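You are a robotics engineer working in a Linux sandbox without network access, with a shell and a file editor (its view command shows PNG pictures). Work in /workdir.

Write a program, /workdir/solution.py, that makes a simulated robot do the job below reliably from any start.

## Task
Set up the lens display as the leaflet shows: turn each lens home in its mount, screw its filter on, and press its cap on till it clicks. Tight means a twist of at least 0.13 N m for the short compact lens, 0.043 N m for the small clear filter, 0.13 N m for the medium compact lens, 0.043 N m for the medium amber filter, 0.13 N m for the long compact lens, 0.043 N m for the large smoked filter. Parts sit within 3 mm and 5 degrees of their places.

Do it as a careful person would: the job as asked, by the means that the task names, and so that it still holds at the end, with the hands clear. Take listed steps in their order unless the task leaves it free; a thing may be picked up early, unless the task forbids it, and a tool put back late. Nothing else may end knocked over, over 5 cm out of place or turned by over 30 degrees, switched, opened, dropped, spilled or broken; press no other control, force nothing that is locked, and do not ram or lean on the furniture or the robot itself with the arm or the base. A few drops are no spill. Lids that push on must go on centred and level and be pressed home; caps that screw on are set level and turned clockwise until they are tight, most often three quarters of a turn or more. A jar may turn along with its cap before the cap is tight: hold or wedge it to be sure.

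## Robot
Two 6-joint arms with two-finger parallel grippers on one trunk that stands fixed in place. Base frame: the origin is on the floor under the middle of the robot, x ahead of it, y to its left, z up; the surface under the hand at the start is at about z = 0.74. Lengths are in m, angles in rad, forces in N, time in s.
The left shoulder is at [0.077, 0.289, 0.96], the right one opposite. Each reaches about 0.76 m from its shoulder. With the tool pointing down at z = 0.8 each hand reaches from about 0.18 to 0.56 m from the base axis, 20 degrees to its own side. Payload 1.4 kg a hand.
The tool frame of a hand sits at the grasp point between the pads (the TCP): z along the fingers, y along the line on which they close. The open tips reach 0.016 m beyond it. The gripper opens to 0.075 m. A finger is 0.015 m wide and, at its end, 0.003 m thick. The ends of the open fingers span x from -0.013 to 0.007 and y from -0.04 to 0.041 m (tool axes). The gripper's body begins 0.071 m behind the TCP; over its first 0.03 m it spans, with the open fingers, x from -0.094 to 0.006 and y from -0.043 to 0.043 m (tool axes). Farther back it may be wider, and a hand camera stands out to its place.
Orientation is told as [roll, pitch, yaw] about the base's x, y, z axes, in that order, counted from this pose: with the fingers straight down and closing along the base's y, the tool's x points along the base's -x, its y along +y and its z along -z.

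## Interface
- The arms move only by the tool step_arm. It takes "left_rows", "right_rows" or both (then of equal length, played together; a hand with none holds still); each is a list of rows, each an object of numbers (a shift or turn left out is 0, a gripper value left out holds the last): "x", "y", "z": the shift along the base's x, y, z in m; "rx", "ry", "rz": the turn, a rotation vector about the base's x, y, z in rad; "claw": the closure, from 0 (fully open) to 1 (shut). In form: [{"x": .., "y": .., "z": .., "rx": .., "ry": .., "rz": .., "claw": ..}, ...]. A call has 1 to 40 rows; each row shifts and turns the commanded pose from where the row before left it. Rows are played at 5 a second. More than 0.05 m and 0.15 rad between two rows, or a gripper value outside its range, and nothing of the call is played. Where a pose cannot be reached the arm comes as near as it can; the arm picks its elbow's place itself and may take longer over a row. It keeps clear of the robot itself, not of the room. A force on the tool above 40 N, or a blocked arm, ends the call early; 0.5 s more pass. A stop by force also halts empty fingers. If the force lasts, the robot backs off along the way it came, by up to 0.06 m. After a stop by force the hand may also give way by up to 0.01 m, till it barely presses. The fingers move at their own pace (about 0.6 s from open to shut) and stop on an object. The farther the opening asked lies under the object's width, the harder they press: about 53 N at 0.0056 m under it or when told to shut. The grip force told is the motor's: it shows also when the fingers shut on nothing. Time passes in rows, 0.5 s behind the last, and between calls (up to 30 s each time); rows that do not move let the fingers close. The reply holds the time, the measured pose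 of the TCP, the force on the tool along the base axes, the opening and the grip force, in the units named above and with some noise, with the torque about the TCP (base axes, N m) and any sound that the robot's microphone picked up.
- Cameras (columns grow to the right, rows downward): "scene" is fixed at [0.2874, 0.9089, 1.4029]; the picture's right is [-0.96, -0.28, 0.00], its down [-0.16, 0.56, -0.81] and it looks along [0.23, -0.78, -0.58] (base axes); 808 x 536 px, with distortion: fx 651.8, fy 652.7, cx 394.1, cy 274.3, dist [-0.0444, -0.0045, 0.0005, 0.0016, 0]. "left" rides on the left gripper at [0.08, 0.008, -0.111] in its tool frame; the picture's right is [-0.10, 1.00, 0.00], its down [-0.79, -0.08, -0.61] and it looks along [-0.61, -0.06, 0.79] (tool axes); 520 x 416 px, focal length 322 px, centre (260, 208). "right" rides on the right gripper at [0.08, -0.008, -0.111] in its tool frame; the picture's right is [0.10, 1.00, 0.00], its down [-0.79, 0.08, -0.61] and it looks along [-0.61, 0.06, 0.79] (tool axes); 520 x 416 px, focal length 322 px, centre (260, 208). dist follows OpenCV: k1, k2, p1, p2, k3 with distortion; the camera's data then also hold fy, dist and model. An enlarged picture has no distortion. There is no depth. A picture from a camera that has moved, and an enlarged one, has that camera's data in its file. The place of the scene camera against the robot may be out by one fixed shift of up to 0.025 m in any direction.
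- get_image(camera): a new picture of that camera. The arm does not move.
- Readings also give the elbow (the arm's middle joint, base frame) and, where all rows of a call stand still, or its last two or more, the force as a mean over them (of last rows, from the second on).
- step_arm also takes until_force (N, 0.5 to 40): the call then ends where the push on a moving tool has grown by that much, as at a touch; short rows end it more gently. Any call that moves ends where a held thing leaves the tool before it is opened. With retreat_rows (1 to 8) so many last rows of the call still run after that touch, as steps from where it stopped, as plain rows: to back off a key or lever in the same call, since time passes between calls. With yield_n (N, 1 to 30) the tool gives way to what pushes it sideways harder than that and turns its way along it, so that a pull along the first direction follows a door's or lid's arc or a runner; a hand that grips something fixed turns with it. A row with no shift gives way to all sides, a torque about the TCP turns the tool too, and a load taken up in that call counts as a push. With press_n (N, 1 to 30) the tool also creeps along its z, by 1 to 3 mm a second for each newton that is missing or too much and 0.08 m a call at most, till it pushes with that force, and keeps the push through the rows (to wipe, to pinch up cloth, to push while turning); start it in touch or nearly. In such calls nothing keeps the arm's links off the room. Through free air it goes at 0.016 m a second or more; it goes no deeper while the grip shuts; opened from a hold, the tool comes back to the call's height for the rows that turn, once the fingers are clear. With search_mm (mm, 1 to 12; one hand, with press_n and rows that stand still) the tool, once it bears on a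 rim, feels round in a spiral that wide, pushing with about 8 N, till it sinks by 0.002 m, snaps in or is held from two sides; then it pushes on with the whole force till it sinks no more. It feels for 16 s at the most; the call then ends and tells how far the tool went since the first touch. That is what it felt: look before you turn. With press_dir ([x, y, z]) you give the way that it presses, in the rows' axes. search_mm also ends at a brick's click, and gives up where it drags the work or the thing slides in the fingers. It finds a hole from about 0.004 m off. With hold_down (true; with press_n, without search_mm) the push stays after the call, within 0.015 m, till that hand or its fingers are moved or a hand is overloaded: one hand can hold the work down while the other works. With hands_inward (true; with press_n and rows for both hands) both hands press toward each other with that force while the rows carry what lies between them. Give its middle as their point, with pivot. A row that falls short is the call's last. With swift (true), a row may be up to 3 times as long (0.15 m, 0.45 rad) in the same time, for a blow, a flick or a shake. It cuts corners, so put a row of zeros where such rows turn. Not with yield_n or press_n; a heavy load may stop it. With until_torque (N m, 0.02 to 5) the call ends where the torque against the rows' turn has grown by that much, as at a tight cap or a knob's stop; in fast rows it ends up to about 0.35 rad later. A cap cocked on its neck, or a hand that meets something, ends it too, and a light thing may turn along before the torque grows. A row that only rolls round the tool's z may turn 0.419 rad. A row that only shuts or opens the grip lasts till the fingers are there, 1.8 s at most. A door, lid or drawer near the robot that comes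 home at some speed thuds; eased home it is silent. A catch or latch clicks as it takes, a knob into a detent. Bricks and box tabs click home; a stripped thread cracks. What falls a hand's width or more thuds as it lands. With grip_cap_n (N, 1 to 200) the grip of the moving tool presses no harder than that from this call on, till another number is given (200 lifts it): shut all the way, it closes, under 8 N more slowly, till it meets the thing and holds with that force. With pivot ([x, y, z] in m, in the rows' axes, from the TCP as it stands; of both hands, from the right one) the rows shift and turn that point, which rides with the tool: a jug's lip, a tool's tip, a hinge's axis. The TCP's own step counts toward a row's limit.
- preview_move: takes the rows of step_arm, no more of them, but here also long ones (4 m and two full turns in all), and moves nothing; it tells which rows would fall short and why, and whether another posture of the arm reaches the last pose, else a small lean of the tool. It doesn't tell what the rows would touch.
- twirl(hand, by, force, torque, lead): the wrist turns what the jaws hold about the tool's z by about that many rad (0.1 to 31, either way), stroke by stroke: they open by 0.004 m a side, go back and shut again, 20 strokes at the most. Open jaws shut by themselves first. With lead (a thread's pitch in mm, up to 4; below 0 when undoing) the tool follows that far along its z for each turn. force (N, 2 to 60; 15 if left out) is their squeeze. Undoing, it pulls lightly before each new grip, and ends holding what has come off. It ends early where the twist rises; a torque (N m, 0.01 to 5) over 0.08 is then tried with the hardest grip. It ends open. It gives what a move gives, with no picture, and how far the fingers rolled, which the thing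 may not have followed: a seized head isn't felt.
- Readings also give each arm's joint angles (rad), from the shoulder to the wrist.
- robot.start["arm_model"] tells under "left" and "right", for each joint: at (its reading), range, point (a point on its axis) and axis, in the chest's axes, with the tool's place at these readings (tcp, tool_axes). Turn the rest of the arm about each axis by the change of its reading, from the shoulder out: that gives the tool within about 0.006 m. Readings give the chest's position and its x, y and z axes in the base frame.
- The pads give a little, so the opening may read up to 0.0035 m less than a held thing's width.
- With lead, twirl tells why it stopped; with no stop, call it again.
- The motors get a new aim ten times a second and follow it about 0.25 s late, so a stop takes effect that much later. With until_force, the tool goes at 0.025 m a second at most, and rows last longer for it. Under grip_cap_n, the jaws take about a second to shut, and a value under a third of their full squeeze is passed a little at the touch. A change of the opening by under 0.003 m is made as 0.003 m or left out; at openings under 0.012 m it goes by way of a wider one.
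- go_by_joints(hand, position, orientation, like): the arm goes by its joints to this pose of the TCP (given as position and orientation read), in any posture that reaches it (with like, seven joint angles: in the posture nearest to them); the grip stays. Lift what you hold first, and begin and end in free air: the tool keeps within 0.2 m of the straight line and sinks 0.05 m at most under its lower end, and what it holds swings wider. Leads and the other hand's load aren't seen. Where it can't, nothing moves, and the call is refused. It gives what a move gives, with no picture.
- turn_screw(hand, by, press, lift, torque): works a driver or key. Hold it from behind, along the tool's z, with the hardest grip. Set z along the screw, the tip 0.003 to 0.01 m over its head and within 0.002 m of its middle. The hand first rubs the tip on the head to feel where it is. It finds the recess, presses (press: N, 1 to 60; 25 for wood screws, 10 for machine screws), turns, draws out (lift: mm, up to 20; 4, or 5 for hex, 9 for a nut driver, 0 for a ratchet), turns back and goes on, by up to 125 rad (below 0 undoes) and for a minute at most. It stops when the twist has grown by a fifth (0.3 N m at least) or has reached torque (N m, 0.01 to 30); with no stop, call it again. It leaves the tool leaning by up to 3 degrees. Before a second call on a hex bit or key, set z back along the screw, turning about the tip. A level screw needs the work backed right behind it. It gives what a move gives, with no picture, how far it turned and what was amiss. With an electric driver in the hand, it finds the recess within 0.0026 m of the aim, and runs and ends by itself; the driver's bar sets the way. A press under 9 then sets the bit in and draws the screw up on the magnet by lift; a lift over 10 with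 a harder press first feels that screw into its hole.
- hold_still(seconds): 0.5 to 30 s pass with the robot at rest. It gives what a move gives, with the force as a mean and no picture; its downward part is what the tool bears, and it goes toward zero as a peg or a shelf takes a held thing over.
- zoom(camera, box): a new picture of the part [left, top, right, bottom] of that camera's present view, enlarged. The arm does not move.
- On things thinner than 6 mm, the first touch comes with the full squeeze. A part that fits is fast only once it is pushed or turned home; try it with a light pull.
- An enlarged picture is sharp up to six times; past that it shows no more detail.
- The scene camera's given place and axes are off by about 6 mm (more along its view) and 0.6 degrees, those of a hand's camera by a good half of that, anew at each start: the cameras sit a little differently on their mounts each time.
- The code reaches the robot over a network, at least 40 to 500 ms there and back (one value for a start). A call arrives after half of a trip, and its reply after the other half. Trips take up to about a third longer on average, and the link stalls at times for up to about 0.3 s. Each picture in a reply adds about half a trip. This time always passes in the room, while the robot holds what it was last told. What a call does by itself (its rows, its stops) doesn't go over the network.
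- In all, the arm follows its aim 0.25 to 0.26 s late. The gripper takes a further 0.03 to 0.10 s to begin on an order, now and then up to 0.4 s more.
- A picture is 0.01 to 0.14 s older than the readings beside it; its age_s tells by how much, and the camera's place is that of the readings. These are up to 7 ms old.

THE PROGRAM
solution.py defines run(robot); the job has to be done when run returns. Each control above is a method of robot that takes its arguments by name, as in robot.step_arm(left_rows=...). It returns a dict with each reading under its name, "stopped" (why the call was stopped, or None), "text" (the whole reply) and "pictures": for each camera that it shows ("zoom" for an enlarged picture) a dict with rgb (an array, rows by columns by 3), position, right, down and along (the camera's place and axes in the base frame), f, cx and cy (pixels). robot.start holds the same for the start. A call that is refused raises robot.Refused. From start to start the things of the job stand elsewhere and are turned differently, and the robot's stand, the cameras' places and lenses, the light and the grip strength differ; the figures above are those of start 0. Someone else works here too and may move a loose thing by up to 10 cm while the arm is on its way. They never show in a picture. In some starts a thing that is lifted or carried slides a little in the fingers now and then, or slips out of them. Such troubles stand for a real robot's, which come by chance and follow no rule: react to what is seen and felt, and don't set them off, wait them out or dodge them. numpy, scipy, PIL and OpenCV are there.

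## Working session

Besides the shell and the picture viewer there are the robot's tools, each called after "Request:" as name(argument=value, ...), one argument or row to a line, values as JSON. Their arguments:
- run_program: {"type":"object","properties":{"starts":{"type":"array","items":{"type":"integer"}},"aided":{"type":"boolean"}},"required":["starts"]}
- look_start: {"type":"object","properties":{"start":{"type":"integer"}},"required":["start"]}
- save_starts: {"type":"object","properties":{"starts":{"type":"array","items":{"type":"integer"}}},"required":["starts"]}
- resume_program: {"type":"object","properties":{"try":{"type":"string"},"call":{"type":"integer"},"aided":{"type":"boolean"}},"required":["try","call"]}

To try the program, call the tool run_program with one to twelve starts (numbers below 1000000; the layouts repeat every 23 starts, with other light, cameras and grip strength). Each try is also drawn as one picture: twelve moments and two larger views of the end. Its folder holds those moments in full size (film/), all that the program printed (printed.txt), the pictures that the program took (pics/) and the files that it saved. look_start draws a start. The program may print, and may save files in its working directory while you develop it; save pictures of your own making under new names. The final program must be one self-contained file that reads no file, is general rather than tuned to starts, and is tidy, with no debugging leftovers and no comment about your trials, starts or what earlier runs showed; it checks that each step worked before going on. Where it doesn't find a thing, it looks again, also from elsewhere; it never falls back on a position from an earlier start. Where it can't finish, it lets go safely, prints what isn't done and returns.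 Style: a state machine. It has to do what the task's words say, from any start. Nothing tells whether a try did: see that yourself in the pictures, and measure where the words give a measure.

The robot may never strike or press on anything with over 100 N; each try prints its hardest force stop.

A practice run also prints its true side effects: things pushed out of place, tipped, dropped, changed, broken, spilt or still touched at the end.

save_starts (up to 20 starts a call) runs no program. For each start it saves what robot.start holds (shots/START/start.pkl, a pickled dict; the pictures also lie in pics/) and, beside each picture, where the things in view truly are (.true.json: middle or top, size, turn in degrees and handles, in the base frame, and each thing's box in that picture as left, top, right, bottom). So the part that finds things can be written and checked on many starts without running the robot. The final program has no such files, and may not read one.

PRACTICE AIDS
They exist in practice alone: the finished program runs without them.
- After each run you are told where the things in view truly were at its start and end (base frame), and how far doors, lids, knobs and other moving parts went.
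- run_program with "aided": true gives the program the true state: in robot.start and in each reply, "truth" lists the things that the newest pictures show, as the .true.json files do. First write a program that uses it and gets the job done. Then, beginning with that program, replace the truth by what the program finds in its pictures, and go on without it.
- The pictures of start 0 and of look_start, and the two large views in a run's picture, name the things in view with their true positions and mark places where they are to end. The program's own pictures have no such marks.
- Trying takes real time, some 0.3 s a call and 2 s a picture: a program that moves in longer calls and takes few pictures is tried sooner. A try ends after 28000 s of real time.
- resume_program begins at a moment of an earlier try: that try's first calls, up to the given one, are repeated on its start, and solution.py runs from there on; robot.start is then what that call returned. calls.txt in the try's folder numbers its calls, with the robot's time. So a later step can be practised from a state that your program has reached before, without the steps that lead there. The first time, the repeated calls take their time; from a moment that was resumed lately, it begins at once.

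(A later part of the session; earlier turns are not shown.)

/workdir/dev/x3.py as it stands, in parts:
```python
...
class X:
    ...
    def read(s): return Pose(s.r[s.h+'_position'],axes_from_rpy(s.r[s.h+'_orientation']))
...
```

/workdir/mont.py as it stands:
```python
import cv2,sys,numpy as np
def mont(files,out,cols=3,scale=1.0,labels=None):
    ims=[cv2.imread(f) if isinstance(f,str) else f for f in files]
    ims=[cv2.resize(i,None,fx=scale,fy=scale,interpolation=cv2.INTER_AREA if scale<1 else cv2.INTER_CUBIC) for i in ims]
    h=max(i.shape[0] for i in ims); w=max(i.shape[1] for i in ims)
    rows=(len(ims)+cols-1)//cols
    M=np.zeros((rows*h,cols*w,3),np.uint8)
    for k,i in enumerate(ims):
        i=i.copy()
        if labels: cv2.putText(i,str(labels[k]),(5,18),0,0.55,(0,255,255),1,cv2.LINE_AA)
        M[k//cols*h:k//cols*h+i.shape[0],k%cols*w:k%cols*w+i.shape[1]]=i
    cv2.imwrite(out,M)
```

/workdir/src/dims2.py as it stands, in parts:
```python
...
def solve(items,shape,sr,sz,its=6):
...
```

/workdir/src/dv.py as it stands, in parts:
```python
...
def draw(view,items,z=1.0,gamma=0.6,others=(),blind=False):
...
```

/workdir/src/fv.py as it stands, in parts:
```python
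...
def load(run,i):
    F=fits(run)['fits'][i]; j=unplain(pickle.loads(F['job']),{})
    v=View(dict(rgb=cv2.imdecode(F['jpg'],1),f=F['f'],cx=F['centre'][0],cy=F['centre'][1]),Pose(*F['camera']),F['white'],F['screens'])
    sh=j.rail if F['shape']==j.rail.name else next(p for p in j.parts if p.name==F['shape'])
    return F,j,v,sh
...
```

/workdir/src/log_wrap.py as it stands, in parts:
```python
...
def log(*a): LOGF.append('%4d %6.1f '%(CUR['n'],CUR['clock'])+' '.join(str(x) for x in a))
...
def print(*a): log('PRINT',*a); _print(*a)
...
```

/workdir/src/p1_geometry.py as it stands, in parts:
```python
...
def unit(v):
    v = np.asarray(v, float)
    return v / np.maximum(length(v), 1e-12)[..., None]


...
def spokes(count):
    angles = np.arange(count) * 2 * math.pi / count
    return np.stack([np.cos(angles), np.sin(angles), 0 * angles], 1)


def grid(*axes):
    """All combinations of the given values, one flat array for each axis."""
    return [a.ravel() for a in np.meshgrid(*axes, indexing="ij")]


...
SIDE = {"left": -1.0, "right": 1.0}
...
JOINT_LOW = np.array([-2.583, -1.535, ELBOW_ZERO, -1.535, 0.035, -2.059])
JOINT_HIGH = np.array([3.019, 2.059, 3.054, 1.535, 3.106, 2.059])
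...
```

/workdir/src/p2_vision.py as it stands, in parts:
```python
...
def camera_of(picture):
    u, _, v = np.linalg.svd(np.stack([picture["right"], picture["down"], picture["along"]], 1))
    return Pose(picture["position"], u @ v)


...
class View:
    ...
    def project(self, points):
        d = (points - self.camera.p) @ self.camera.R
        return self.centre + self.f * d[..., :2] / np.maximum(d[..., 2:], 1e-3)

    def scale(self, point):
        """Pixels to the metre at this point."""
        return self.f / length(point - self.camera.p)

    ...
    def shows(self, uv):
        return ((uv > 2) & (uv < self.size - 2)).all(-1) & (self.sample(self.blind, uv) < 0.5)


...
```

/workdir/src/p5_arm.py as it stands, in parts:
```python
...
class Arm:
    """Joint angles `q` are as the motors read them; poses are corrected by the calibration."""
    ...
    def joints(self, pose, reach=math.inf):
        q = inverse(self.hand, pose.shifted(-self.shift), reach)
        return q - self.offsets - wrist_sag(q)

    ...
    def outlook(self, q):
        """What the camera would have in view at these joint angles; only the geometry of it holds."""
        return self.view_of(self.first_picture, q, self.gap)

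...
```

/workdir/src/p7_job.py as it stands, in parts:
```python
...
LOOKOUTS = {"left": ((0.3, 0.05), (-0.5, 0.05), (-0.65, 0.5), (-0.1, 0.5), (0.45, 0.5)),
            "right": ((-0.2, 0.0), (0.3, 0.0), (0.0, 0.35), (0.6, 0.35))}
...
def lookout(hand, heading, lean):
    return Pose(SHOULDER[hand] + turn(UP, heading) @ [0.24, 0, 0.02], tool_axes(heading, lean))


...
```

Request:
run_program(
  starts=[46,47,48,49,50,53,54,56,59,60,63,66],
  aided=true,
)

```text
start 46: the program ran to its end; ended at 916 s after 542 calls; force stops 0; side effects: none; picture: runs/035_start46/film.png
truly, at the start (base frame, m): lens display rail middle [0.382, 0.076, 0.752], turned 2.0 degrees; short compact lens middle [0.513, 0.229, 0.76], turned 151.0 degrees; small clear filter middle [0.485, -0.248, 0.759], turned -85.0 degrees; small pinch cap middle [0.503, -0.138, 0.759], turned -80.0 degrees; medium compact lens middle [0.601, 0.127, 0.767], turned -83.0 degrees; medium amber filter middle [0.393, -0.117, 0.759], turned -65.0 degrees; medium pinch cap middle [0.549, -0.203, 0.759], turned -66.0 degrees; long compact lens middle [0.75, 0.514, 0.769], turned -56.0 degrees; large smoked filter middle [0.439, -0.182, 0.759], turned -45.0 degrees; large pinch cap middle [0.457, -0.072, 0.759], turned -52.0 degrees; filter board middle [0.471, -0.16, 0.747], turned -55.0 degrees; lens holder middle [0.535, 0.42, 0.747], turned -122.0 degrees
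truly, at the end (base frame, m): lens display rail middle [0.382, 0.077, 0.752], turned 2.0 degrees; short compact lens middle [0.289, 0.082, 0.778], turned 79.0 degrees; small pinch cap middle [0.503, -0.138, 0.759], turned -80.0 degrees; medium compact lens middle [0.381, 0.085, 0.785], turned -151.0 degrees; medium amber filter middle [0.393, -0.117, 0.759], turned -65.0 degrees; medium pinch cap middle [0.549, -0.203, 0.759], turned -66.0 degrees; long compact lens middle [0.473, 0.089, 0.797], turned -84.0 degrees; large smoked filter middle [0.439, -0.182, 0.759], turned -45.0 degrees; large pinch cap middle [0.457, -0.072, 0.759], turned -52.0 degrees; filter board middle [0.471, -0.16, 0.747], turned -55.0 degrees; leaflet middle [0.816, 0.066, 0.873], turned -94.0 degrees; lens holder middle [0.535, 0.42, 0.747], turned -122.0 degrees
short lens: the left arm was stopped on its way (test: the held thing left the tool)
medium lens: the left arm was stopped on its way (test: the held thing left the tool)
long lens: the left arm was stopped on its way (test: the held thing left the tool)

start 47: the program ran to its end; ended at 734 s after 529 calls; force stops 0; side effects: none; picture: runs/035_start47/film.png
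truly, at the start (base frame, m): lens display rail middle [0.567, 0.031, 0.752], turned 125.0 degrees; short compact lens middle [0.402, 0.322, 0.76], turned 156.0 degrees; small clear filter middle [0.487, -0.404, 0.759], turned -102.0 degrees; small pinch cap middle [0.538, -0.304, 0.759], turned -97.0 degrees; medium compact lens middle [0.688, 0.483, 0.767], turned 142.0 degrees; medium amber filter middle [0.439, -0.251, 0.759], turned -82.0 degrees; medium pinch cap middle [0.562, -0.38, 0.759], turned -83.0 degrees; long compact lens middle [0.641, 0.272, 0.769], turned -130.0 degrees; large smoked filter middle [0.463, -0.327, 0.759], turned -62.0 degrees; large pinch cap middle [0.513, -0.228, 0.759], turned -69.0 degrees; filter board middle [0.5, -0.316, 0.747], turned -72.0 degrees; lens holder middle [0.591, 0.331, 0.747], turned -133.0 degrees
truly, at the end (base frame, m): lens display rail middle [0.567, 0.031, 0.752], turned 125.0 degrees; short compact lens middle [0.612, -0.05, 0.778], turned 32.0 degrees; small clear filter middle [0.487, -0.404, 0.759], turned -102.0 degrees; small pinch cap middle [0.538, -0.304, 0.759], turned -97.0 degrees; medium compact lens middle [0.559, 0.026, 0.785], turned 169.0 degrees; medium amber filter middle [0.439, -0.251, 0.759], turned -82.0 degrees; medium pinch cap middle [0.562, -0.38, 0.759], turned -83.0 degrees; long compact lens middle [0.507, 0.101, 0.797], turned 103.0 degrees; large smoked filter middle [0.463, -0.327, 0.759], turned -62.0 degrees; large pinch cap middle [0.513, -0.228, 0.759], turned -69.0 degrees; lens holder middle [0.591, 0.332, 0.747], turned -133.0 degrees; leaflet middle [0.819, 0.039, 0.873], turned -91.0 degrees; filter board middle [0.5, -0.316, 0.747], turned -72.0 degrees
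short lens: the left arm was stopped on its way (test: the held thing left the tool)
medium lens: the left arm was stopped on its way (test: the held thing left the tool)
long lens: the left arm was stopped on its way (test: the held thing left the tool)

start 48: the program ran to its end; ended at 539 s after 387 calls; force stops 0; side effects: none; picture: runs/035_start48/film.png
truly, at the start (base frame, m): lens display rail middle [0.427, 0.17, 0.752], turned 152.0 degrees; short compact lens middle [0.648, 0.399, 0.76], turned -88.0 degrees; small clear filter middle [0.558, -0.193, 0.759], turned -67.0 degrees; small pinch cap middle [0.542, -0.083, 0.759], turned -62.0 degrees; medium compact lens middle [0.454, 0.461, 0.767], turned -150.0 degrees; medium amber filter middle [0.431, -0.096, 0.759], turned -47.0 degrees; medium pinch cap middle [0.605, -0.131, 0.759], turned -48.0 degrees; long compact lens middle [0.637, 0.285, 0.769], turned -113.0 degrees; large smoked filter middle [0.495, -0.145, 0.759], turned -27.0 degrees; large pinch cap middle [0.478, -0.034, 0.759], turned -34.0 degrees; lens holder middle [0.535, 0.42, 0.747], turned -122.0 degrees; filter board middle [0.518, -0.114, 0.747], turned -37.0 degrees
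truly, at the end (base frame, m): lens display rail middle [0.427, 0.17, 0.752], turned 152.0 degrees; short compact lens middle [0.504, 0.12, 0.778], turned -178.0 degrees; small clear filter middle [0.558, -0.193, 0.759], turned -67.0 degrees; small pinch cap middle [0.542, -0.083, 0.759], turned -62.0 degrees; medium compact lens middle [0.423, 0.162, 0.785], turned 92.0 degrees; medium amber filter middle [0.431, -0.096, 0.759], turned -47.0 degrees; medium pinch cap middle [0.605, -0.131, 0.759], turned -48.0 degrees; long compact lens middle [0.341, 0.205, 0.797], turned -71.0 degrees; large smoked filter middle [0.495, -0.145, 0.759], turned -27.0 degrees; large pinch cap middle [0.478, -0.034, 0.759], turned -34.0 degrees; lens holder middle [0.535, 0.42, 0.747], turned -122.0 degrees; filter board middle [0.518, -0.114, 0.747], turned -37.0 degrees
short lens: the left arm was stopped on its way (test: the held thing left the tool)
medium lens: the left arm was stopped on its way (test: the held thing left the tool)
long lens: the left arm was stopped on its way (test: the held thing left the tool)

start 49: the program ran to its end; ended at 653 s after 443 calls; force stops 0; side effects: none; picture: runs/035_start49/film.png
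truly, at the start (base frame, m): lens display rail middle [0.376, 0.106, 0.752], turned -38.0 degrees; short compact lens middle [0.621, 0.018, 0.76], turned 67.0 degrees; small clear filter middle [0.56, -0.304, 0.759], turned -81.0 degrees; small pinch cap middle [0.57, -0.193, 0.759], turned -76.0 degrees; medium compact lens middle [0.533, 0.286, 0.767], turned -155.0 degrees; medium amber filter middle [0.459, -0.18, 0.759], turned -61.0 degrees; medium pinch cap middle [0.621, -0.255, 0.759], turned -62.0 degrees; long compact lens middle [0.645, 0.241, 0.769], turned 117.0 degrees; large smoked filter middle [0.51, -0.242, 0.759], turned -41.0 degrees; large pinch cap middle [0.52, -0.131, 0.759], turned -48.0 degrees; lens holder middle [0.57, 0.41, 0.747], turned -154.0 degrees
truly, at the end (base frame, m): lens display rail middle [0.376, 0.106, 0.752], turned -38.0 degrees; short compact lens middle [0.309, 0.17, 0.778], turned 92.0 degrees; small clear filter middle [0.56, -0.304, 0.759], turned -81.0 degrees; small pinch cap middle [0.57, -0.193, 0.759], turned -76.0 degrees; medium compact lens middle [0.382, 0.113, 0.785], turned 57.0 degrees; medium amber filter middle [0.459, -0.18, 0.759], turned -61.0 degrees; medium pinch cap middle [0.621, -0.255, 0.759], turned -62.0 degrees; long compact lens middle [0.454, 0.057, 0.797], turned 122.0 degrees; large smoked filter middle [0.51, -0.242, 0.759], turned -41.0 degrees; large pinch cap middle [0.52, -0.131, 0.759], turned -48.0 degrees; filter board middle [0.54, -0.217, 0.747], turned -51.0 degrees; leaflet middle [0.831, 0.119, 0.873], turned -90.0 degrees; lens holder middle [0.57, 0.41, 0.747], turned -154.0 degrees
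short lens: the left arm was stopped on its way (test: the held thing left the tool)
medium lens: the left arm was stopped on its way (test: the held thing left the tool)
long lens: the left arm was stopped on its way (test: the held thing left the tool)

start 50: the program ran to its end; ended at 712 s after 488 calls; force stops 0; side effects: none; picture: runs/035_start50/film.png
truly, at the start (base frame, m): lens display rail middle [0.355, 0.052, 0.752], turned -11.0 degrees; short compact lens middle [0.601, 0.058, 0.76], turned -154.0 degrees; small clear filter middle [0.434, -0.403, 0.759], turned -97.0 degrees; small pinch cap middle [0.475, -0.299, 0.759], turned -92.0 degrees; medium compact lens middle [0.649, 0.33, 0.767], turned 29.0 degrees; medium amber filter middle [0.371, -0.256, 0.759], turned -77.0 degrees; medium pinch cap middle [0.506, -0.372, 0.759], turned -78.0 degrees; long compact lens middle [0.593, 0.473, 0.773], turned 83.0 degrees; large smoked filter middle [0.403, -0.329, 0.759], turned -57.0 degrees; large pinch cap middle [0.443, -0.225, 0.759], turned -64.0 degrees; filter board middle [0.439, -0.314, 0.747], turned -67.0 degrees
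truly, at the end (base frame, m): lens display rail middle [0.355, 0.052, 0.752], turned -11.0 degrees; small clear filter middle [0.434, -0.403, 0.759], turned -97.0 degrees; small pinch cap middle [0.475, -0.299, 0.759], turned -92.0 degrees; medium compact lens middle [0.357, 0.061, 0.785], turned 174.0 degrees; medium amber filter middle [0.371, -0.256, 0.759], turned -77.0 degrees; medium pinch cap middle [0.506, -0.372, 0.759], turned -78.0 degrees; long compact lens middle [0.447, 0.044, 0.797], turned 14.0 degrees; large smoked filter middle [0.403, -0.329, 0.759], turned -57.0 degrees; large pinch cap middle [0.443, -0.225, 0.759], turned -64.0 degrees; lens holder middle [0.542, 0.362, 0.747], turned -147.0 degrees; filter board middle [0.439, -0.314, 0.747], turned -67.0 degrees; leaflet middle [0.824, 0.112, 0.873], turned -89.0 degrees
short lens: the left arm was stopped on its way (test: the held thing left the tool)
medium lens: the left arm was stopped on its way (test: the held thing left the tool)
medium lens: the left arm was stopped on its way (stopped in row 24 (left hand): the held thing left the tool; the commanded pose is now the measured one)
long lens: it is not in the fingers
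long lens: the left arm was stopped on its way (test: the held thing left the tool)

start 53: the program ran to its end; ended at 648 s after 451 calls; force stops 0; side effects: none; picture: runs/035_start53/film.png
truly, at the start (base frame, m): lens display rail middle [0.431, 0.135, 0.752], turned -110.0 degrees; short compact lens middle [0.68, 0.307, 0.76], turned 99.0 degrees; small clear filter middle [0.499, -0.307, 0.759], turned -103.0 degrees; small pinch cap middle [0.551, -0.208, 0.759], turned -98.0 degrees; medium compact lens middle [0.36, 0.336, 0.767], turned 109.0 degrees; medium amber filter middle [0.453, -0.154, 0.759], turned -83.0 degrees; medium pinch cap middle [0.574, -0.285, 0.759], turned -84.0 degrees; long compact lens middle [0.595, 0.218, 0.769], turned 103.0 degrees; large smoked filter middle [0.476, -0.23, 0.759], turned -63.0 degrees; large pinch cap middle [0.528, -0.132, 0.759], turned -70.0 degrees; lens holder middle [0.535, 0.42, 0.747], turned -122.0 degrees; filter board middle [0.513, -0.219, 0.747], turned -73.0 degrees
truly, at the end (base frame, m): lens display rail middle [0.431, 0.135, 0.752], turned -110.0 degrees; short compact lens middle [0.471, 0.218, 0.778], turned -14.0 degrees; small clear filter middle [0.499, -0.307, 0.759], turned -103.0 degrees; small pinch cap middle [0.551, -0.208, 0.759], turned -98.0 degrees; medium compact lens middle [0.44, 0.132, 0.785], turned -64.0 degrees; medium amber filter middle [0.453, -0.154, 0.759], turned -83.0 degrees; medium pinch cap middle [0.574, -0.285, 0.759], turned -84.0 degrees; long compact lens middle [0.541, 0.196, 0.769], turned 179.0 degrees; large smoked filter middle [0.476, -0.23, 0.759], turned -63.0 degrees; large pinch cap middle [0.528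, -0.132, 0.759], turned -70.0 degrees; lens holder middle [0.535, 0.42, 0.747], turned -122.0 degrees; leaflet middle [0.826, 0.113, 0.873], turned -90.0 degrees
short lens: the left arm was stopped on its way (test: the held thing left the tool)
medium lens: the left arm was stopped on its way (test: the held thing left the tool)
long lens: the left arm was stopped on its way (test: the held thing left the tool)
long lens: no arm can take it where it is
long lens: no arm can take it where it is
long lens: no arm can take it where it is
long lens: no arm can take it where it is
long lens: no arm can take it where it is
long lens: no arm can take it where it is
long lens: no arm can take it where it is
long lens: no arm can take it where it is
long lens: no arm can take it where it is

start 54: the program ran to its end; ended at 622 s after 461 calls; force stops 0; side effects: none; picture: runs/035_start54/film.png
truly, at the start (base frame, m): lens display rail middle [0.474, 0.027, 0.752], turned -172.0 degrees; short compact lens middle [0.691, 0.035, 0.76], turned -12.0 degrees; small clear filter middle [0.463, -0.388, 0.759], turned -109.0 degrees; small pinch cap middle [0.524, -0.294, 0.759], turned -104.0 degrees; medium compact lens middle [0.566, 0.386, 0.767], turned -86.0 degrees; medium amber filter middle [0.432, -0.231, 0.759], turned -89.0 degrees; medium pinch cap middle [0.539, -0.373, 0.759], turned -90.0 degrees; long compact lens middle [0.644, 0.165, 0.769], turned 12.0 degrees; large smoked filter middle [0.448, -0.309, 0.759], turned -69.0 degrees; large pinch cap middle [0.509, -0.216, 0.759], turned -76.0 degrees; lens holder middle [0.585, 0.27, 0.747], turned -122.0 degrees; filter board middle [0.486, -0.302, 0.747], turned -79.0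 degrees
truly, at the end (base frame, m): lens display rail middle [0.474, 0.027, 0.752], turned -172.0 degrees; short compact lens middle [0.567, 0.031, 0.778], turned -69.0 degrees; small clear filter middle [0.463, -0.388, 0.759], turned -109.0 degrees; small pinch cap middle [0.524, -0.294, 0.759], turned -104.0 degrees; medium compact lens middle [0.476, 0.018, 0.785], turned -178.0 degrees; medium amber filter middle [0.432, -0.231, 0.759], turned -89.0 degrees; medium pinch cap middle [0.539, -0.373, 0.759], turned -90.0 degrees; long compact lens middle [0.384, 0.005, 0.797], turned -135.0 degrees; large smoked filter middle [0.448, -0.309, 0.759], turned -69.0 degrees; large pinch cap middle [0.509, -0.216, 0.759], turned -76.0 degrees; filter board middle [0.486, -0.302, 0.747], turned -79.0 degrees; lens holder middle [0.583, 0.271, 0.747], turned -123.0 degrees
short lens: the left arm was stopped on its way (test: the held thing left the tool)
medium lens: the left arm was stopped on its way (test: the held thing left the tool)
long lens: the left arm was stopped on its way (test: the held thing left the tool)

start 56: the program ran to its end; ended at 616 s after 454 calls; force stops 0; side effects: none; picture: runs/035_start56/film.png
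truly, at the start (base frame, m): lens display rail middle [0.518, 0.132, 0.752], turned 155.0 degrees; short compact lens middle [0.436, 0.516, 0.76], turned -112.0 degrees; small clear filter middle [0.516, -0.228, 0.759], turned -84.0 degrees; small pinch cap middle [0.533, -0.118, 0.759], turned -79.0 degrees; medium compact lens middle [0.666, 0.304, 0.767], turned 121.0 degrees; medium amber filter middle [0.423, -0.098, 0.759], turned -64.0 degrees; medium pinch cap middle [0.58, -0.183, 0.759], turned -65.0 degrees; long compact lens middle [0.546, 0.307, 0.769], turned 50.0 degrees; large smoked filter middle [0.47, -0.163, 0.759], turned -44.0 degrees; large pinch cap middle [0.486, -0.053, 0.759], turned -51.0 degrees; lens holder middle [0.535, 0.42, 0.747], turned -122.0 degrees
truly, at the end (base frame, m): lens display rail middle [0.518, 0.132, 0.752], turned 155.0 degrees; short compact lens middle [0.598, 0.085, 0.778], turned 140.0 degrees; small clear filter middle [0.516, -0.228, 0.759], turned -84.0 degrees; small pinch cap middle [0.533, -0.118, 0.759], turned -79.0 degrees; medium compact lens middle [0.515, 0.124, 0.785], turned -153.0 degrees; medium amber filter middle [0.423, -0.098, 0.759], turned -64.0 degrees; medium pinch cap middle [0.58, -0.183, 0.759], turned -65.0 degrees; long compact lens middle [0.431, 0.163, 0.797], turned 134.0 degrees; large smoked filter middle [0.47, -0.163, 0.759], turned -44.0 degrees; large pinch cap middle [0.486, -0.053, 0.759], turned -51.0 degrees; lens holder middle [0.535, 0.42, 0.747], turned -122.0 degrees; filter board middle [0.501, -0.141, 0.747], turned -54.0 degrees; leaflet middle [0.824, 0.15, 0.873], turned -91.0 degrees
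short lens: the left arm was stopped on its way (test: the held thing left the tool)
medium lens: the left arm was stopped on its way (test: the held thing left the tool)
long lens: the left arm was stopped on its way (test: the held thing left the tool)

start 59: the program ran to its end; ended at 1012 s after 642 calls; force stops 0; side effects: none; picture: runs/035_start59/film.png
truly, at the start (base frame, m): lens display rail middle [0.472, 0.122, 0.752], turned -91.0 degrees; short compact lens middle [0.577, 0.164, 0.76], turned 10.0 degrees; small clear filter middle [0.458, -0.322, 0.759], turned -101.0 degrees; small pinch cap middle [0.505, -0.22, 0.759], turned -96.0 degrees; medium compact lens middle [0.338, 0.274, 0.767], turned 145.0 degrees; medium amber filter middle [0.405, -0.171, 0.759], turned -81.0 degrees; medium pinch cap middle [0.531, -0.296, 0.759], turned -82.0 degrees; long compact lens middle [0.381, 0.481, 0.769], turned 132.0 degrees; large smoked filter middle [0.431, -0.246, 0.759], turned -61.0 degrees; large pinch cap middle [0.478, -0.145, 0.759], turned -68.0 degrees; lens holder middle [0.455, 0.417, 0.747], turned -121.0 degrees; filter board middle [0.468, -0.233, 0.747], turned -71.0 degrees
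truly, at the end (base frame, m): lens display rail middle [0.472, 0.123, 0.752], turned -91.0 degrees; short compact lens middle [0.482, 0.214, 0.778], turned -36.0 degrees; small clear filter middle [0.458, -0.322, 0.759], turned -101.0 degrees; small pinch cap middle [0.505, -0.22, 0.759], turned -96.0 degrees; medium compact lens middle [0.481, 0.122, 0.785], turned 35.0 degrees; medium amber filter middle [0.405, -0.171, 0.759], turned -81.0 degrees; medium pinch cap middle [0.531, -0.296, 0.759], turned -82.0 degrees; long compact lens middle [0.244, 0.699, 0.769], turned 145.0 degrees; large smoked filter middle [0.431, -0.246, 0.759], turned -61.0 degrees; large pinch cap middle [0.478, -0.145, 0.759], turned -68.0 degrees; lens holder middle [0.455, 0.416, 0.747], turned -121.0 degrees
short lens: the left arm was stopped on its way (test: the held thing left the tool)
medium lens: the right arm was stopped on its way (test: the held thing left the tool)
long lens: the left arm was stopped on its way (test: the held thing left the tool)
long lens: it is not to be seen
long lens: it is not to be seen
long lens: it is not to be seen
long lens: it is not to be seen
long lens: it is not to be seen

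start 60: the program ran to its end; ended at 962 s after 837 calls; force stops 0; side effects: none; picture: runs/035_start60/film.png
truly, at the start (base frame, m): lens display rail middle [0.54, 0.056, 0.752], turned 15.0 degrees; short compact lens middle [0.458, 0.399, 0.76], turned 44.0 degrees; small clear filter middle [0.529, -0.363, 0.759], turned -77.0 degrees; small pinch cap middle [0.532, -0.251, 0.759], turned -72.0 degrees; medium compact lens middle [0.767, 0.374, 0.767], turned -167.0 degrees; medium amber filter middle [0.42, -0.246, 0.759], turned -57.0 degrees; medium pinch cap middle [0.586, -0.31, 0.759], turned -58.0 degrees; long compact lens middle [0.652, 0.249, 0.769], turned -147.0 degrees; large smoked filter middle [0.475, -0.304, 0.759], turned -37.0 degrees; large pinch cap middle [0.477, -0.193, 0.759], turned -44.0 degrees; lens holder middle [0.585, 0.37, 0.747], turned -122.0 degrees; filter board middle [0.503, -0.278, 0.747], turned -47.0 degrees
truly, at the end (base frame, m): lens display rail middle [0.54, 0.056, 0.752], turned 15.0 degrees; small clear filter middle [0.529, -0.363, 0.759], turned -77.0 degrees; small pinch cap middle [0.532, -0.251, 0.759], turned -72.0 degrees; medium amber filter middle [0.42, -0.246, 0.759], turned -57.0 degrees; medium pinch cap middle [0.586, -0.31, 0.759], turned -58.0 degrees; long compact lens middle [0.626, 0.089, 0.797], turned 135.0 degrees; large smoked filter middle [0.475, -0.304, 0.759], turned -37.0 degrees; leaflet middle [0.856, -0.026, 0.873], turned -95.0 degrees; lens holder middle [0.585, 0.37, 0.747], turned -122.0 degrees; filter board middle [0.503, -0.278, 0.747], turned -47.0 degrees
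short lens: the left arm was stopped on its way (test: the held thing left the tool)
short lens: it is not to be seen
short lens: it is not to be seen
short lens: it is not to be seen
short lens: it is not to be seen
short lens: it is not to be seen
medium lens: the left arm was stopped on its way (test: the held thing left the tool)
medium lens: it is not to be seen
medium lens: it is not to be seen
medium lens: it is not to be seen
medium lens: it is not to be seen
medium lens: it is not to be seen
long lens: the left arm was stopped on its way (test: the held thing left the tool)

start 63: the program ran to its end; ended at 593 s after 440 calls; force stops 0; side effects: none; picture: runs/035_start63/film.png
truly, at the start (base frame, m): lens display rail middle [0.463, 0.007, 0.752], turned -8.0 degrees; short compact lens middle [0.432, 0.202, 0.76], turned 118.0 degrees; small clear filter middle [0.397, -0.352, 0.759], turned -111.0 degrees; small pinch cap middle [0.461, -0.261, 0.759], turned -106.0 degrees; medium compact lens middle [0.643, 0.187, 0.767], turned 169.0 degrees; medium amber filter middle [0.372, -0.194, 0.759], turned -91.0 degrees; medium pinch cap middle [0.474, -0.34, 0.759], turned -92.0 degrees; long compact lens middle [0.638, 0.301, 0.769], turned 158.0 degrees; large smoked filter middle [0.384, -0.273, 0.759], turned -71.0 degrees; large pinch cap middle [0.449, -0.182, 0.759], turned -78.0 degrees; filter board middle [0.423, -0.267, 0.747], turned -81.0 degrees
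truly, at the end (base frame, m): lens display rail middle [0.463, 0.007, 0.752], turned -8.0 degrees; short compact lens middle [0.373, 0.029, 0.778], turned 17.0 degrees; small clear filter middle [0.397, -0.352, 0.759], turned -111.0 degrees; small pinch cap middle [0.461, -0.261, 0.759], turned -106.0 degrees; medium compact lens middle [0.464, 0.016, 0.785], turned 78.0 degrees; medium amber filter middle [0.372, -0.194, 0.759], turned -91.0 degrees; medium pinch cap middle [0.474, -0.34, 0.759], turned -92.0 degrees; long compact lens middle [0.555, 0.004, 0.797], turned 34.0 degrees; large smoked filter middle [0.384, -0.273, 0.759], turned -71.0 degrees; large pinch cap middle [0.449, -0.182, 0.759], turned -78.0 degrees; leaflet middle [0.814, 0.07, 0.873], turned -90.0 degrees; filter board middle [0.423, -0.267, 0.747], turned -81.0 degrees; lens holder middle [0.533, 0.37, 0.747], turned -122.0 degrees
short lens: the left arm was stopped on its way (test: the held thing left the tool)
medium lens: the left arm was stopped on its way (test: the held thing left the tool)
long lens: the left arm was stopped on its way (test: the held thing left the tool)

start 66: the program ran to its end; ended at 746 s after 577 calls; force stops 0; side effects: show lens long is still touched; picture: runs/035_start66/film.png
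truly, at the start (base frame, m): lens display rail middle [0.476, 0.074, 0.752], turned 95.0 degrees; short compact lens middle [0.71, 0.402, 0.76], turned 156.0 degrees; small clear filter middle [0.508, -0.365, 0.759], turned -84.0 degrees; small pinch cap middle [0.524, -0.255, 0.759], turned -79.0 degrees; medium compact lens middle [0.343, 0.279, 0.767], turned -165.0 degrees; medium amber filter middle [0.414, -0.236, 0.759], turned -64.0 degrees; medium pinch cap middle [0.571, -0.319, 0.759], turned -65.0 degrees; long compact lens middle [0.393, 0.488, 0.769], turned 87.0 degrees; large smoked filter middle [0.461, -0.301, 0.759], turned -44.0 degrees; large pinch cap middle [0.477, -0.19, 0.759], turned -51.0 degrees; filter board middle [0.492, -0.278, 0.747], turned -54.0 degrees
truly, at the end (base frame, m): lens display rail middle [0.476, 0.074, 0.752], turned 95.0 degrees; short compact lens middle [0.475, -0.019, 0.778], turned 54.0 degrees; small clear filter middle [0.508, -0.365, 0.759], turned -84.0 degrees; small pinch cap middle [0.524, -0.255, 0.759], turned -79.0 degrees; medium compact lens middle [0.467, 0.073, 0.785], turned 129.0 degrees; medium amber filter middle [0.414, -0.236, 0.759], turned -64.0 degrees; medium pinch cap middle [0.571, -0.319, 0.759], turned -65.0 degrees; long compact lens middle [0.171, 0.402, 0.769], turned -1.0 degrees; large smoked filter middle [0.461, -0.301, 0.759], turned -44.0 degrees; large pinch cap middle [0.477, -0.19, 0.759], turned -51.0 degrees; lens holder middle [0.535, 0.37, 0.747], turned -122.0 degrees; filter board middle [0.492, -0.278, 0.747], turned -54.0 degrees
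short lens: the left arm was stopped on its way (test: the held thing left the tool)
medium lens: the left arm was stopped on its way (test: the held thing left the tool)
long lens: the left arm was stopped on its way (test: the held thing left the tool)
long lens: it is not to be seen
long lens: it is not to be seen
long lens: it is not to be seen
long lens: it is not to be seen
long lens: it is not to be seen
```

```bash
cd /workdir/src; cat > drops.py <<'E'
import glob,re,sys
for f in sorted(glob.glob('/workdir/runs/%03d_*/log.txt'%int(sys.argv[1]))):
    L=open(f).read().split('\n')
    for i,l in enumerate(L):
        if 'PRINT' in l and ('held thing left' in l or 'not in the fingers' in l):
            pre=[x for x in L[:i] if '==' in x][-1]; post=[x for x in L[i:] if '==' in x][:3]
            t=lambda x:re.sub(r'\.0','',x[x.index('true')+5:x.index('yaw')]).replace('tilt ','') if 'true' in x else ''
            d=L[i-1].split('DROP at row')[-1] if 'DROP' in L[i-1] else ''
            print(f.split('/')[-2][9:],l[:5],' '.join(pre.split()[3:5]),d,'|',t(post[0]),'|',post[2].split()[3],t(post[2]))
E
python drops.py 35
```

```text
46  100  insert short  8 of 12 z 0.8387 | [363 79 784] 0  | find [363 79 784] 0 
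46  224  insert medium  3 of 11 z 0.843 | [586 52 767] 90  | plan [586 52 767] 90 
46  429  carry long  34 of 37 z 0.8281 | [410 568 769] 90  | plan [410 568 769] 90 
47   99  carry short  2 of 6 z 0.8281 | [392 301 760] 0  | plan [392 301 760] 0 
47  253  carry medium  16 of 24 z 0.8266 | [352 607 767] 90  | plan [352 607 767] 90 
47  398  carry long  13 of 23 z 0.8706 | [493 209 775] 78  | plan [508 218 770] 88 
48  101  insert short  11 of 14 z 0.8452 | [549 134 777] 3  | plan [549 134 777] 3 
48  195  insert medium  8 of 13 z 0.8564 | [471 251 767] 0  | find [471 251 767] 0 
48  297  carry long  23 of 40 z 0.8453 | [421 533 769] 90  | plan [385 524 769] 90 
49  100  insert short  3 of 16 z 0.8467 | [565 60 765] 90  | plan [565 60 765] 90 
49  222  carry medium  18 of 35 z 0.8179 | [494 258 767] 0  | plan [494 258 767] 0 
49  319  carry long  13 of 33 z 0.8328 | [507 220 769] 90  | plan [507 220 769] 90 
50   99  insert short  0 of 20 z 0.826 | [562 78 765] 90  | plan [562 78 765] 90 
50  222  carry medium  16 of 33 z 0.839 | [509 450 767] 90  | plan [509 450 767] 90 
50  243  carry medium  | [495 509 767] 0  | plan [495 509 767] 0 
50  369  pick long  | [657 562 769] 90  | plan [658 563 769] 90 
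50  391  carry long  8 of 11 z 0.8266 | [355 485 769] 90  | plan [344 477 769] 90 
53  100  insert short  5 of 14 z 0.8598 | [645 310 765] 90  | plan [645 310 765] 90 
53  244  insert medium  8 of 11 z 0.8553 | [446 168 788] 20  | find [446 168 788] 20 
53  349  carry long  6 of 40 z 0.8511 | [541 196 769] 90  | plan [541 196 769] 90 
54  114  carry short  7 of 11 z 0.854 | [551 -69 760] 0  | plan [551 -69 760] 0 
54  205  insert medium  9 of 16 z 0.8758 | [490 115 767] 90  | plan [490 115 767] 90 
54  332  carry long  0 of 22 z 0.8354 | [606 120 769] 90  | plan [606 120 769] 90 
56   99  insert short  12 of 19 z 0.8509 | [594 217 760] 0  | plan [594 217 760] 0 
56  196  insert medium  2 of 12 z 0.8688 | [617 176 767] 90  | plan [617 176 767] 90 
56  323  carry long  2 of 21 z 0.8311 | [629 232 769] 90  | plan [654 219 769] 90 
59  100  insert short  0 of 6 z 0.8277 | [575 169 760] 0  | plan [575 169 760] 0 
59  276  carry medium  18 of 24 z 0.8244 | [295 147 767] 0  | plan [295 147 767] 0 
59  369  carry long  15 of 27 z 0.8522 | [280 674 769] 90  | recover [244 699 769] 90 
60  100  insert short  12 of 15 z 0.8406 | [392 398 765] 90  | find [235 835 765] 90 
60  408  insert medium  9 of 16 z 0.9128 | [216 428 767] 90  | recover [-147 139 73] 90 
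60  701  carry long  3 of 14 z 0.8454 | [615 229 769] 90  | plan [615 229 769] 90 
63  100  insert short  1 of 9 z 0.8474 | [428 201 760] 0  | plan [428 201 760] 0 
63  205  insert medium  1 of 11 z 0.8455 | [637 187 767] 0  | plan [637 187 767] 0 
63  309  carry long  3 of 14 z 0.832 | [597 364 774] 98  | plan [597 364 774] 98 
66  101  insert short  3 of 27 z 0.8795 | [696 393 760] 0  | plan [696 393 760] 0 
66  208  insert medium  10 of 13 z 0.8529 | [459 115 784] 3  | find [459 115 784] 3 
66  304  carry long  16 of 40 z 0.8365 | [171 402 769] 90  | recover [171 402 769] 90 
```

```bash
cd /workdir/src; grep -A14 "DROP" ../runs/035_start53/log.txt | tail -14 | cut -c1-130 | grep "search\|plan"; grep -A16 "DROP" ../runs/035_start59/log.txt | tail -14 | grep search | cut -c1-110 | tail -9;  python - <<'E'
import cv2,glob,numpy as np
ims=[]
for s in (53,59,66,60):
    f=sorted(glob.glob(f'/workdir/runs/035_start{s}/film/*'))
    ims.append(cv2.resize(cv2.imread(f[-1]),(760,475)))
cv2.imwrite('/workdir/v/a.png',np.vstack([np.hstack(ims[:2]),np.hstack(ims[2:])]))
E
```

```text
 356  539.9     search#33 long lens [549.4 195.3 766.5][-0.03 -1.   -0.  ] true [541.0 196.0 769.0] tilt 90 yaw 179.0
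 356  539.9 == plan long lens left [549.4 195.3 766.5] true [541.0 196.0 769.0] tilt 90 yaw 179.0
 360  545.1     search#34 long lens [547.9 197.8 768.7][-0.03 -1.    0.  ] true [541.0 196.0 769.0] tilt 90 yaw 179.0
 367  553.0     search#35 long lens [547.5 197.2 768.3][-0.03 -1.    0.01] true [541.0 196.0 769.0] tilt 90 yaw 179.0
 367  553.0 == plan long lens left [547.5 197.2 768.3] true [541.0 196.0 769.0] tilt 90 yaw 179.0
 371  557.4     search#36 long lens [547.6 197.2 768.5][-0.03 -1.    0.  ] true [541.0 196.0 769.0] tilt 90 yaw 179.0
 392  700.5     search#40 long lens nowhere true [244.0 699.0 769.0] tilt 90 yaw 145.0
 396  705.5     search#41 long lens nowhere true [244.0 699.0 769.0] tilt 90 yaw 145.0
 400  710.5     search#42 long lens nowhere true [244.0 699.0 769.0] tilt 90 yaw 145.0
 404  715.5     search#43 long lens nowhere true [244.0 699.0 769.0] tilt 90 yaw 145.0
 410  722.6     search#44 long lens nowhere true [244.0 699.0 769.0] tilt 90 yaw 145.0
 414  727.3     search#45 long lens nowhere true [244.0 699.0 769.0] tilt 90 yaw 145.0
 418  732.0     search#46 long lens nowhere true [244.0 699.0 769.0] tilt 90 yaw 145.0
 422  737.0     search#47 long lens nowhere true [244.0 699.0 769.0] tilt 90 yaw 145.0
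 426  744.1     search#48 long lens nowhere true [244.0 699.0 769.0] tilt 90 yaw 145.0
```

View /workdir/v/a.png

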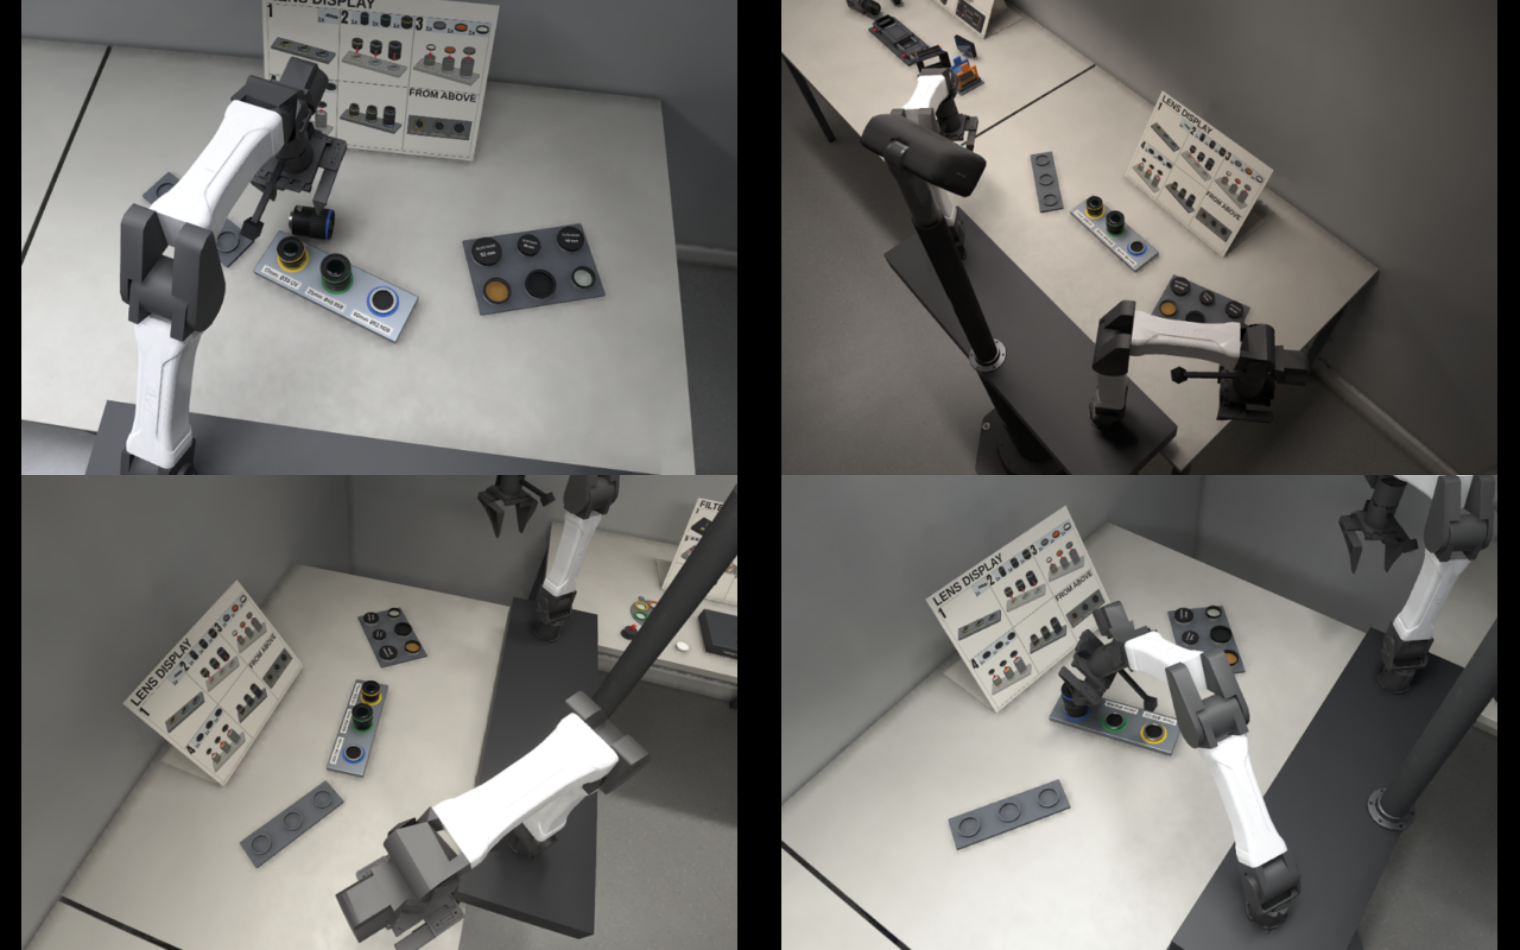

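```bash
cd /workdir/src; for s in 60 66; do grep -A14 "DROP" ../runs/035_start$s/log.txt | grep search | cut -c1-60 | tr -s ' ' | awk '{printf "%s ", $3}'; echo; done; python - <<'E'
import fv
from fv import *
ims=[];lab=[]
for run,rng in (('35_59',range(33,49)),('35_60',range(3,18)),('35_66',range(24,44))):
    n=0
    for i in rng:
        F,j,v,sh=load(run,i)
        if F['kind']=='search' and j.arm.hand=='left' and v.camera.p[1]>0.4 and v.camera.p[2]<1.3 and n<2:
            n+=1; ims.append(cv2.resize(draw(v,[]),(520,416))); lab.append(f'{run}#{i}')
mont(ims,'../v/a.png',3,1.0,lab)
E
```

```text
search#5 search#6 search#7 search#8 search#9 search#10 search#11 search#72 search#73 search#74 search#75 search#76 search#77 search#78 search#79 search#80 search#137 
search#3 search#16 search#27 search#28 search#29 search#30 search#31 search#32 search#33 search#34 search#35 search#36 
```

View /workdir/v/a.png

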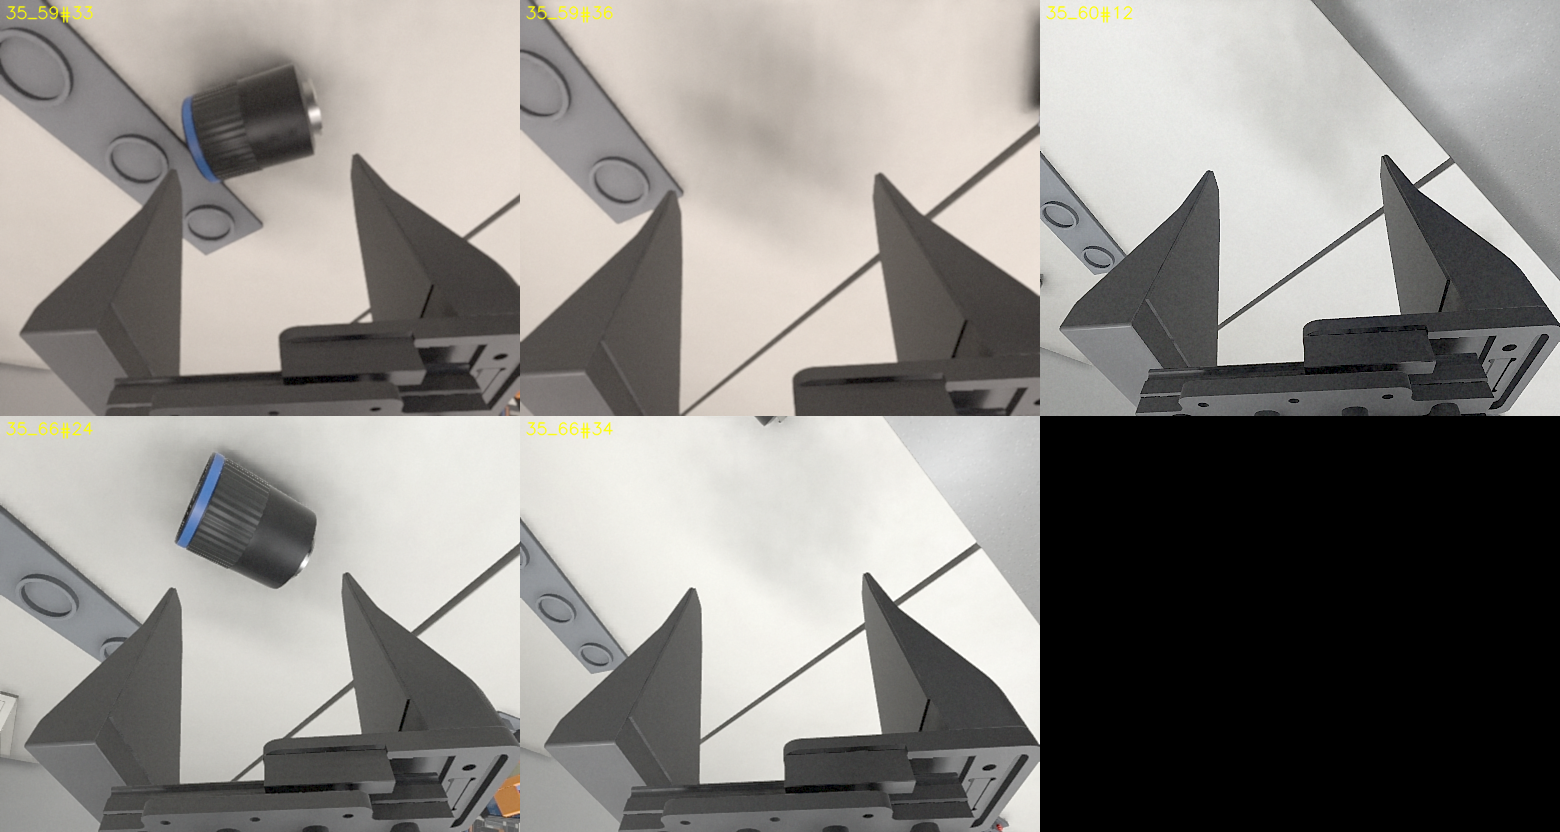

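```bash
cd /workdir/src; python - <<'E'
from dv import *
def ray(s,uv):
    p=pickle.load(open(f'/workdir/shots/{s}/start.pkl','rb'))['pictures']['scene']; C=camera_of(p)
    u=cv2.undistortPoints(np.float32([[uv]]),np.array([[p['f'],0,p['cx']],[0,p['f'],p['cy']],[0,0,1]]),np.array(p['dist']))[0,0]
    return C.p,unit(C.R@[*u,1])
def tri(obs):
    A=sum(np.eye(3)-np.outer(d,d) for o,d in obs); b=sum((np.eye(3)-np.outer(d,d))@o for o,d in obs); return np.linalg.solve(A,b)
print('front-left top',tri([ray(0,(624,467)),ray(20,(525,407))]),'bottom',tri([ray(0,(613,503)),ray(20,(521,437))]))
o,d=ray(9,(412,1054-536)); print([o+d*(z-o[2])/d[2] for z in (0.8,0.83)])
for s,uv in ((0,(624,467)),(20,(525,407))):
    o,d=ray(s,uv); print([o+d*(z-o[2])/d[2] for z in (0.78,0.8,0.83)])
# coverage
st=pickle.load(open('/workdir/shots/0/start.pkl','rb'))
class R: start=st
arms={h:Arm(R,h) for h in SIDE}
P=np.stack(grid(np.arange(0.16,0.85,0.04),np.arange(-0.48,0.95,0.04),[0.77]),1)
def cover(L):
    n=np.zeros(len(P),int)
    for h,lst in L.items():
        a=arms[h]
        for hd,ln in lst:
            t=lookout(h,hd,ln); q=a.joints(t); assert (q>JOINT_LOW).all() and (q<JOINT_HIGH).all(),(h,hd,ln,q)
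            v=a.outlook(q); ok=v.shows(v.project(P[:,None]+spokes(8)*0.035)).all(1)&(v.scale(P)>430)&((P-v.camera.p)@v.camera.axis>0); n+=ok
    return n.reshape(18,-1)
def show(n):
    for r in n[::-1]: print(''.join('.' if x==0 else str(min(x,9)) for x in r[::-1]))
show(cover({h:LOOKOUTS[h]+((-0.85*SIDE[h],0),) for h in SIDE})); print()
S={'left':[(h,l) for h in np.arange(-0.7,1.3,0.37) for l in (-0.2,0.4)],'right':[(h,l) for h in np.arange(-0.7,0.9,0.37) for l in (-0.2,0.4)]}
show(cover(S))
E
```

```text
front-left top [0.1825 0.4494 0.8944] bottom [0.1822 0.457  0.8427]
[array([ 0.1872, -0.4241,  0.8   ]), array([ 0.18  , -0.4347,  0.83  ])]
[array([0.1635, 0.3683, 0.78  ]), array([0.1675, 0.3856, 0.8   ]), array([0.1734, 0.4117, 0.83  ])]
[array([0.1743, 0.3286, 0.78  ]), array([0.1754, 0.3465, 0.8   ]), array([0.1769, 0.3734, 0.83  ])]
..........1....1223221.....1221111..
.......12221...1223221.....1221111..
.....1112222...22232321...1122111...
.....1112222...12233411..12122111...
......11122211112244421..22232111...
......111233211123334322222243122...
.1.....11133322323333334433343222111
111.....1133343323344245663233222221
11111...1113443333344445563242122321
111111221113443332334445544532223431
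..1113222111444332333344335442224421
...122332111333233254342235443145521
.....223331133333331443322354444441.
......223322333223322433333344333332
........122222.111222234443332112332
.........1111.....112223433211....11
.........111.........12221.........1
..11111111..........................

..........112211112221...11111123321
.......11112221111222122333211123221
.....1211112222112232222342221123221
....13321112332112244222344321223221
...122222112232222454323335332222221
..1112332212222223343343344333222221
.11112222222222233334344233333322222
221112222222223433334443333334542232
122221222223346664444334343556664333
122222222334456667755322356775555444
111122232555456657766553566776456444
111112234465454465666567666656556444
111112344454433333456666754454334344
221111434454344454325666663344655433
222222343423454544334575544555454442
122223334333432113444344444443223332
..1123332233311111133323233311....11
.....2323222...1111123213321.......1
```

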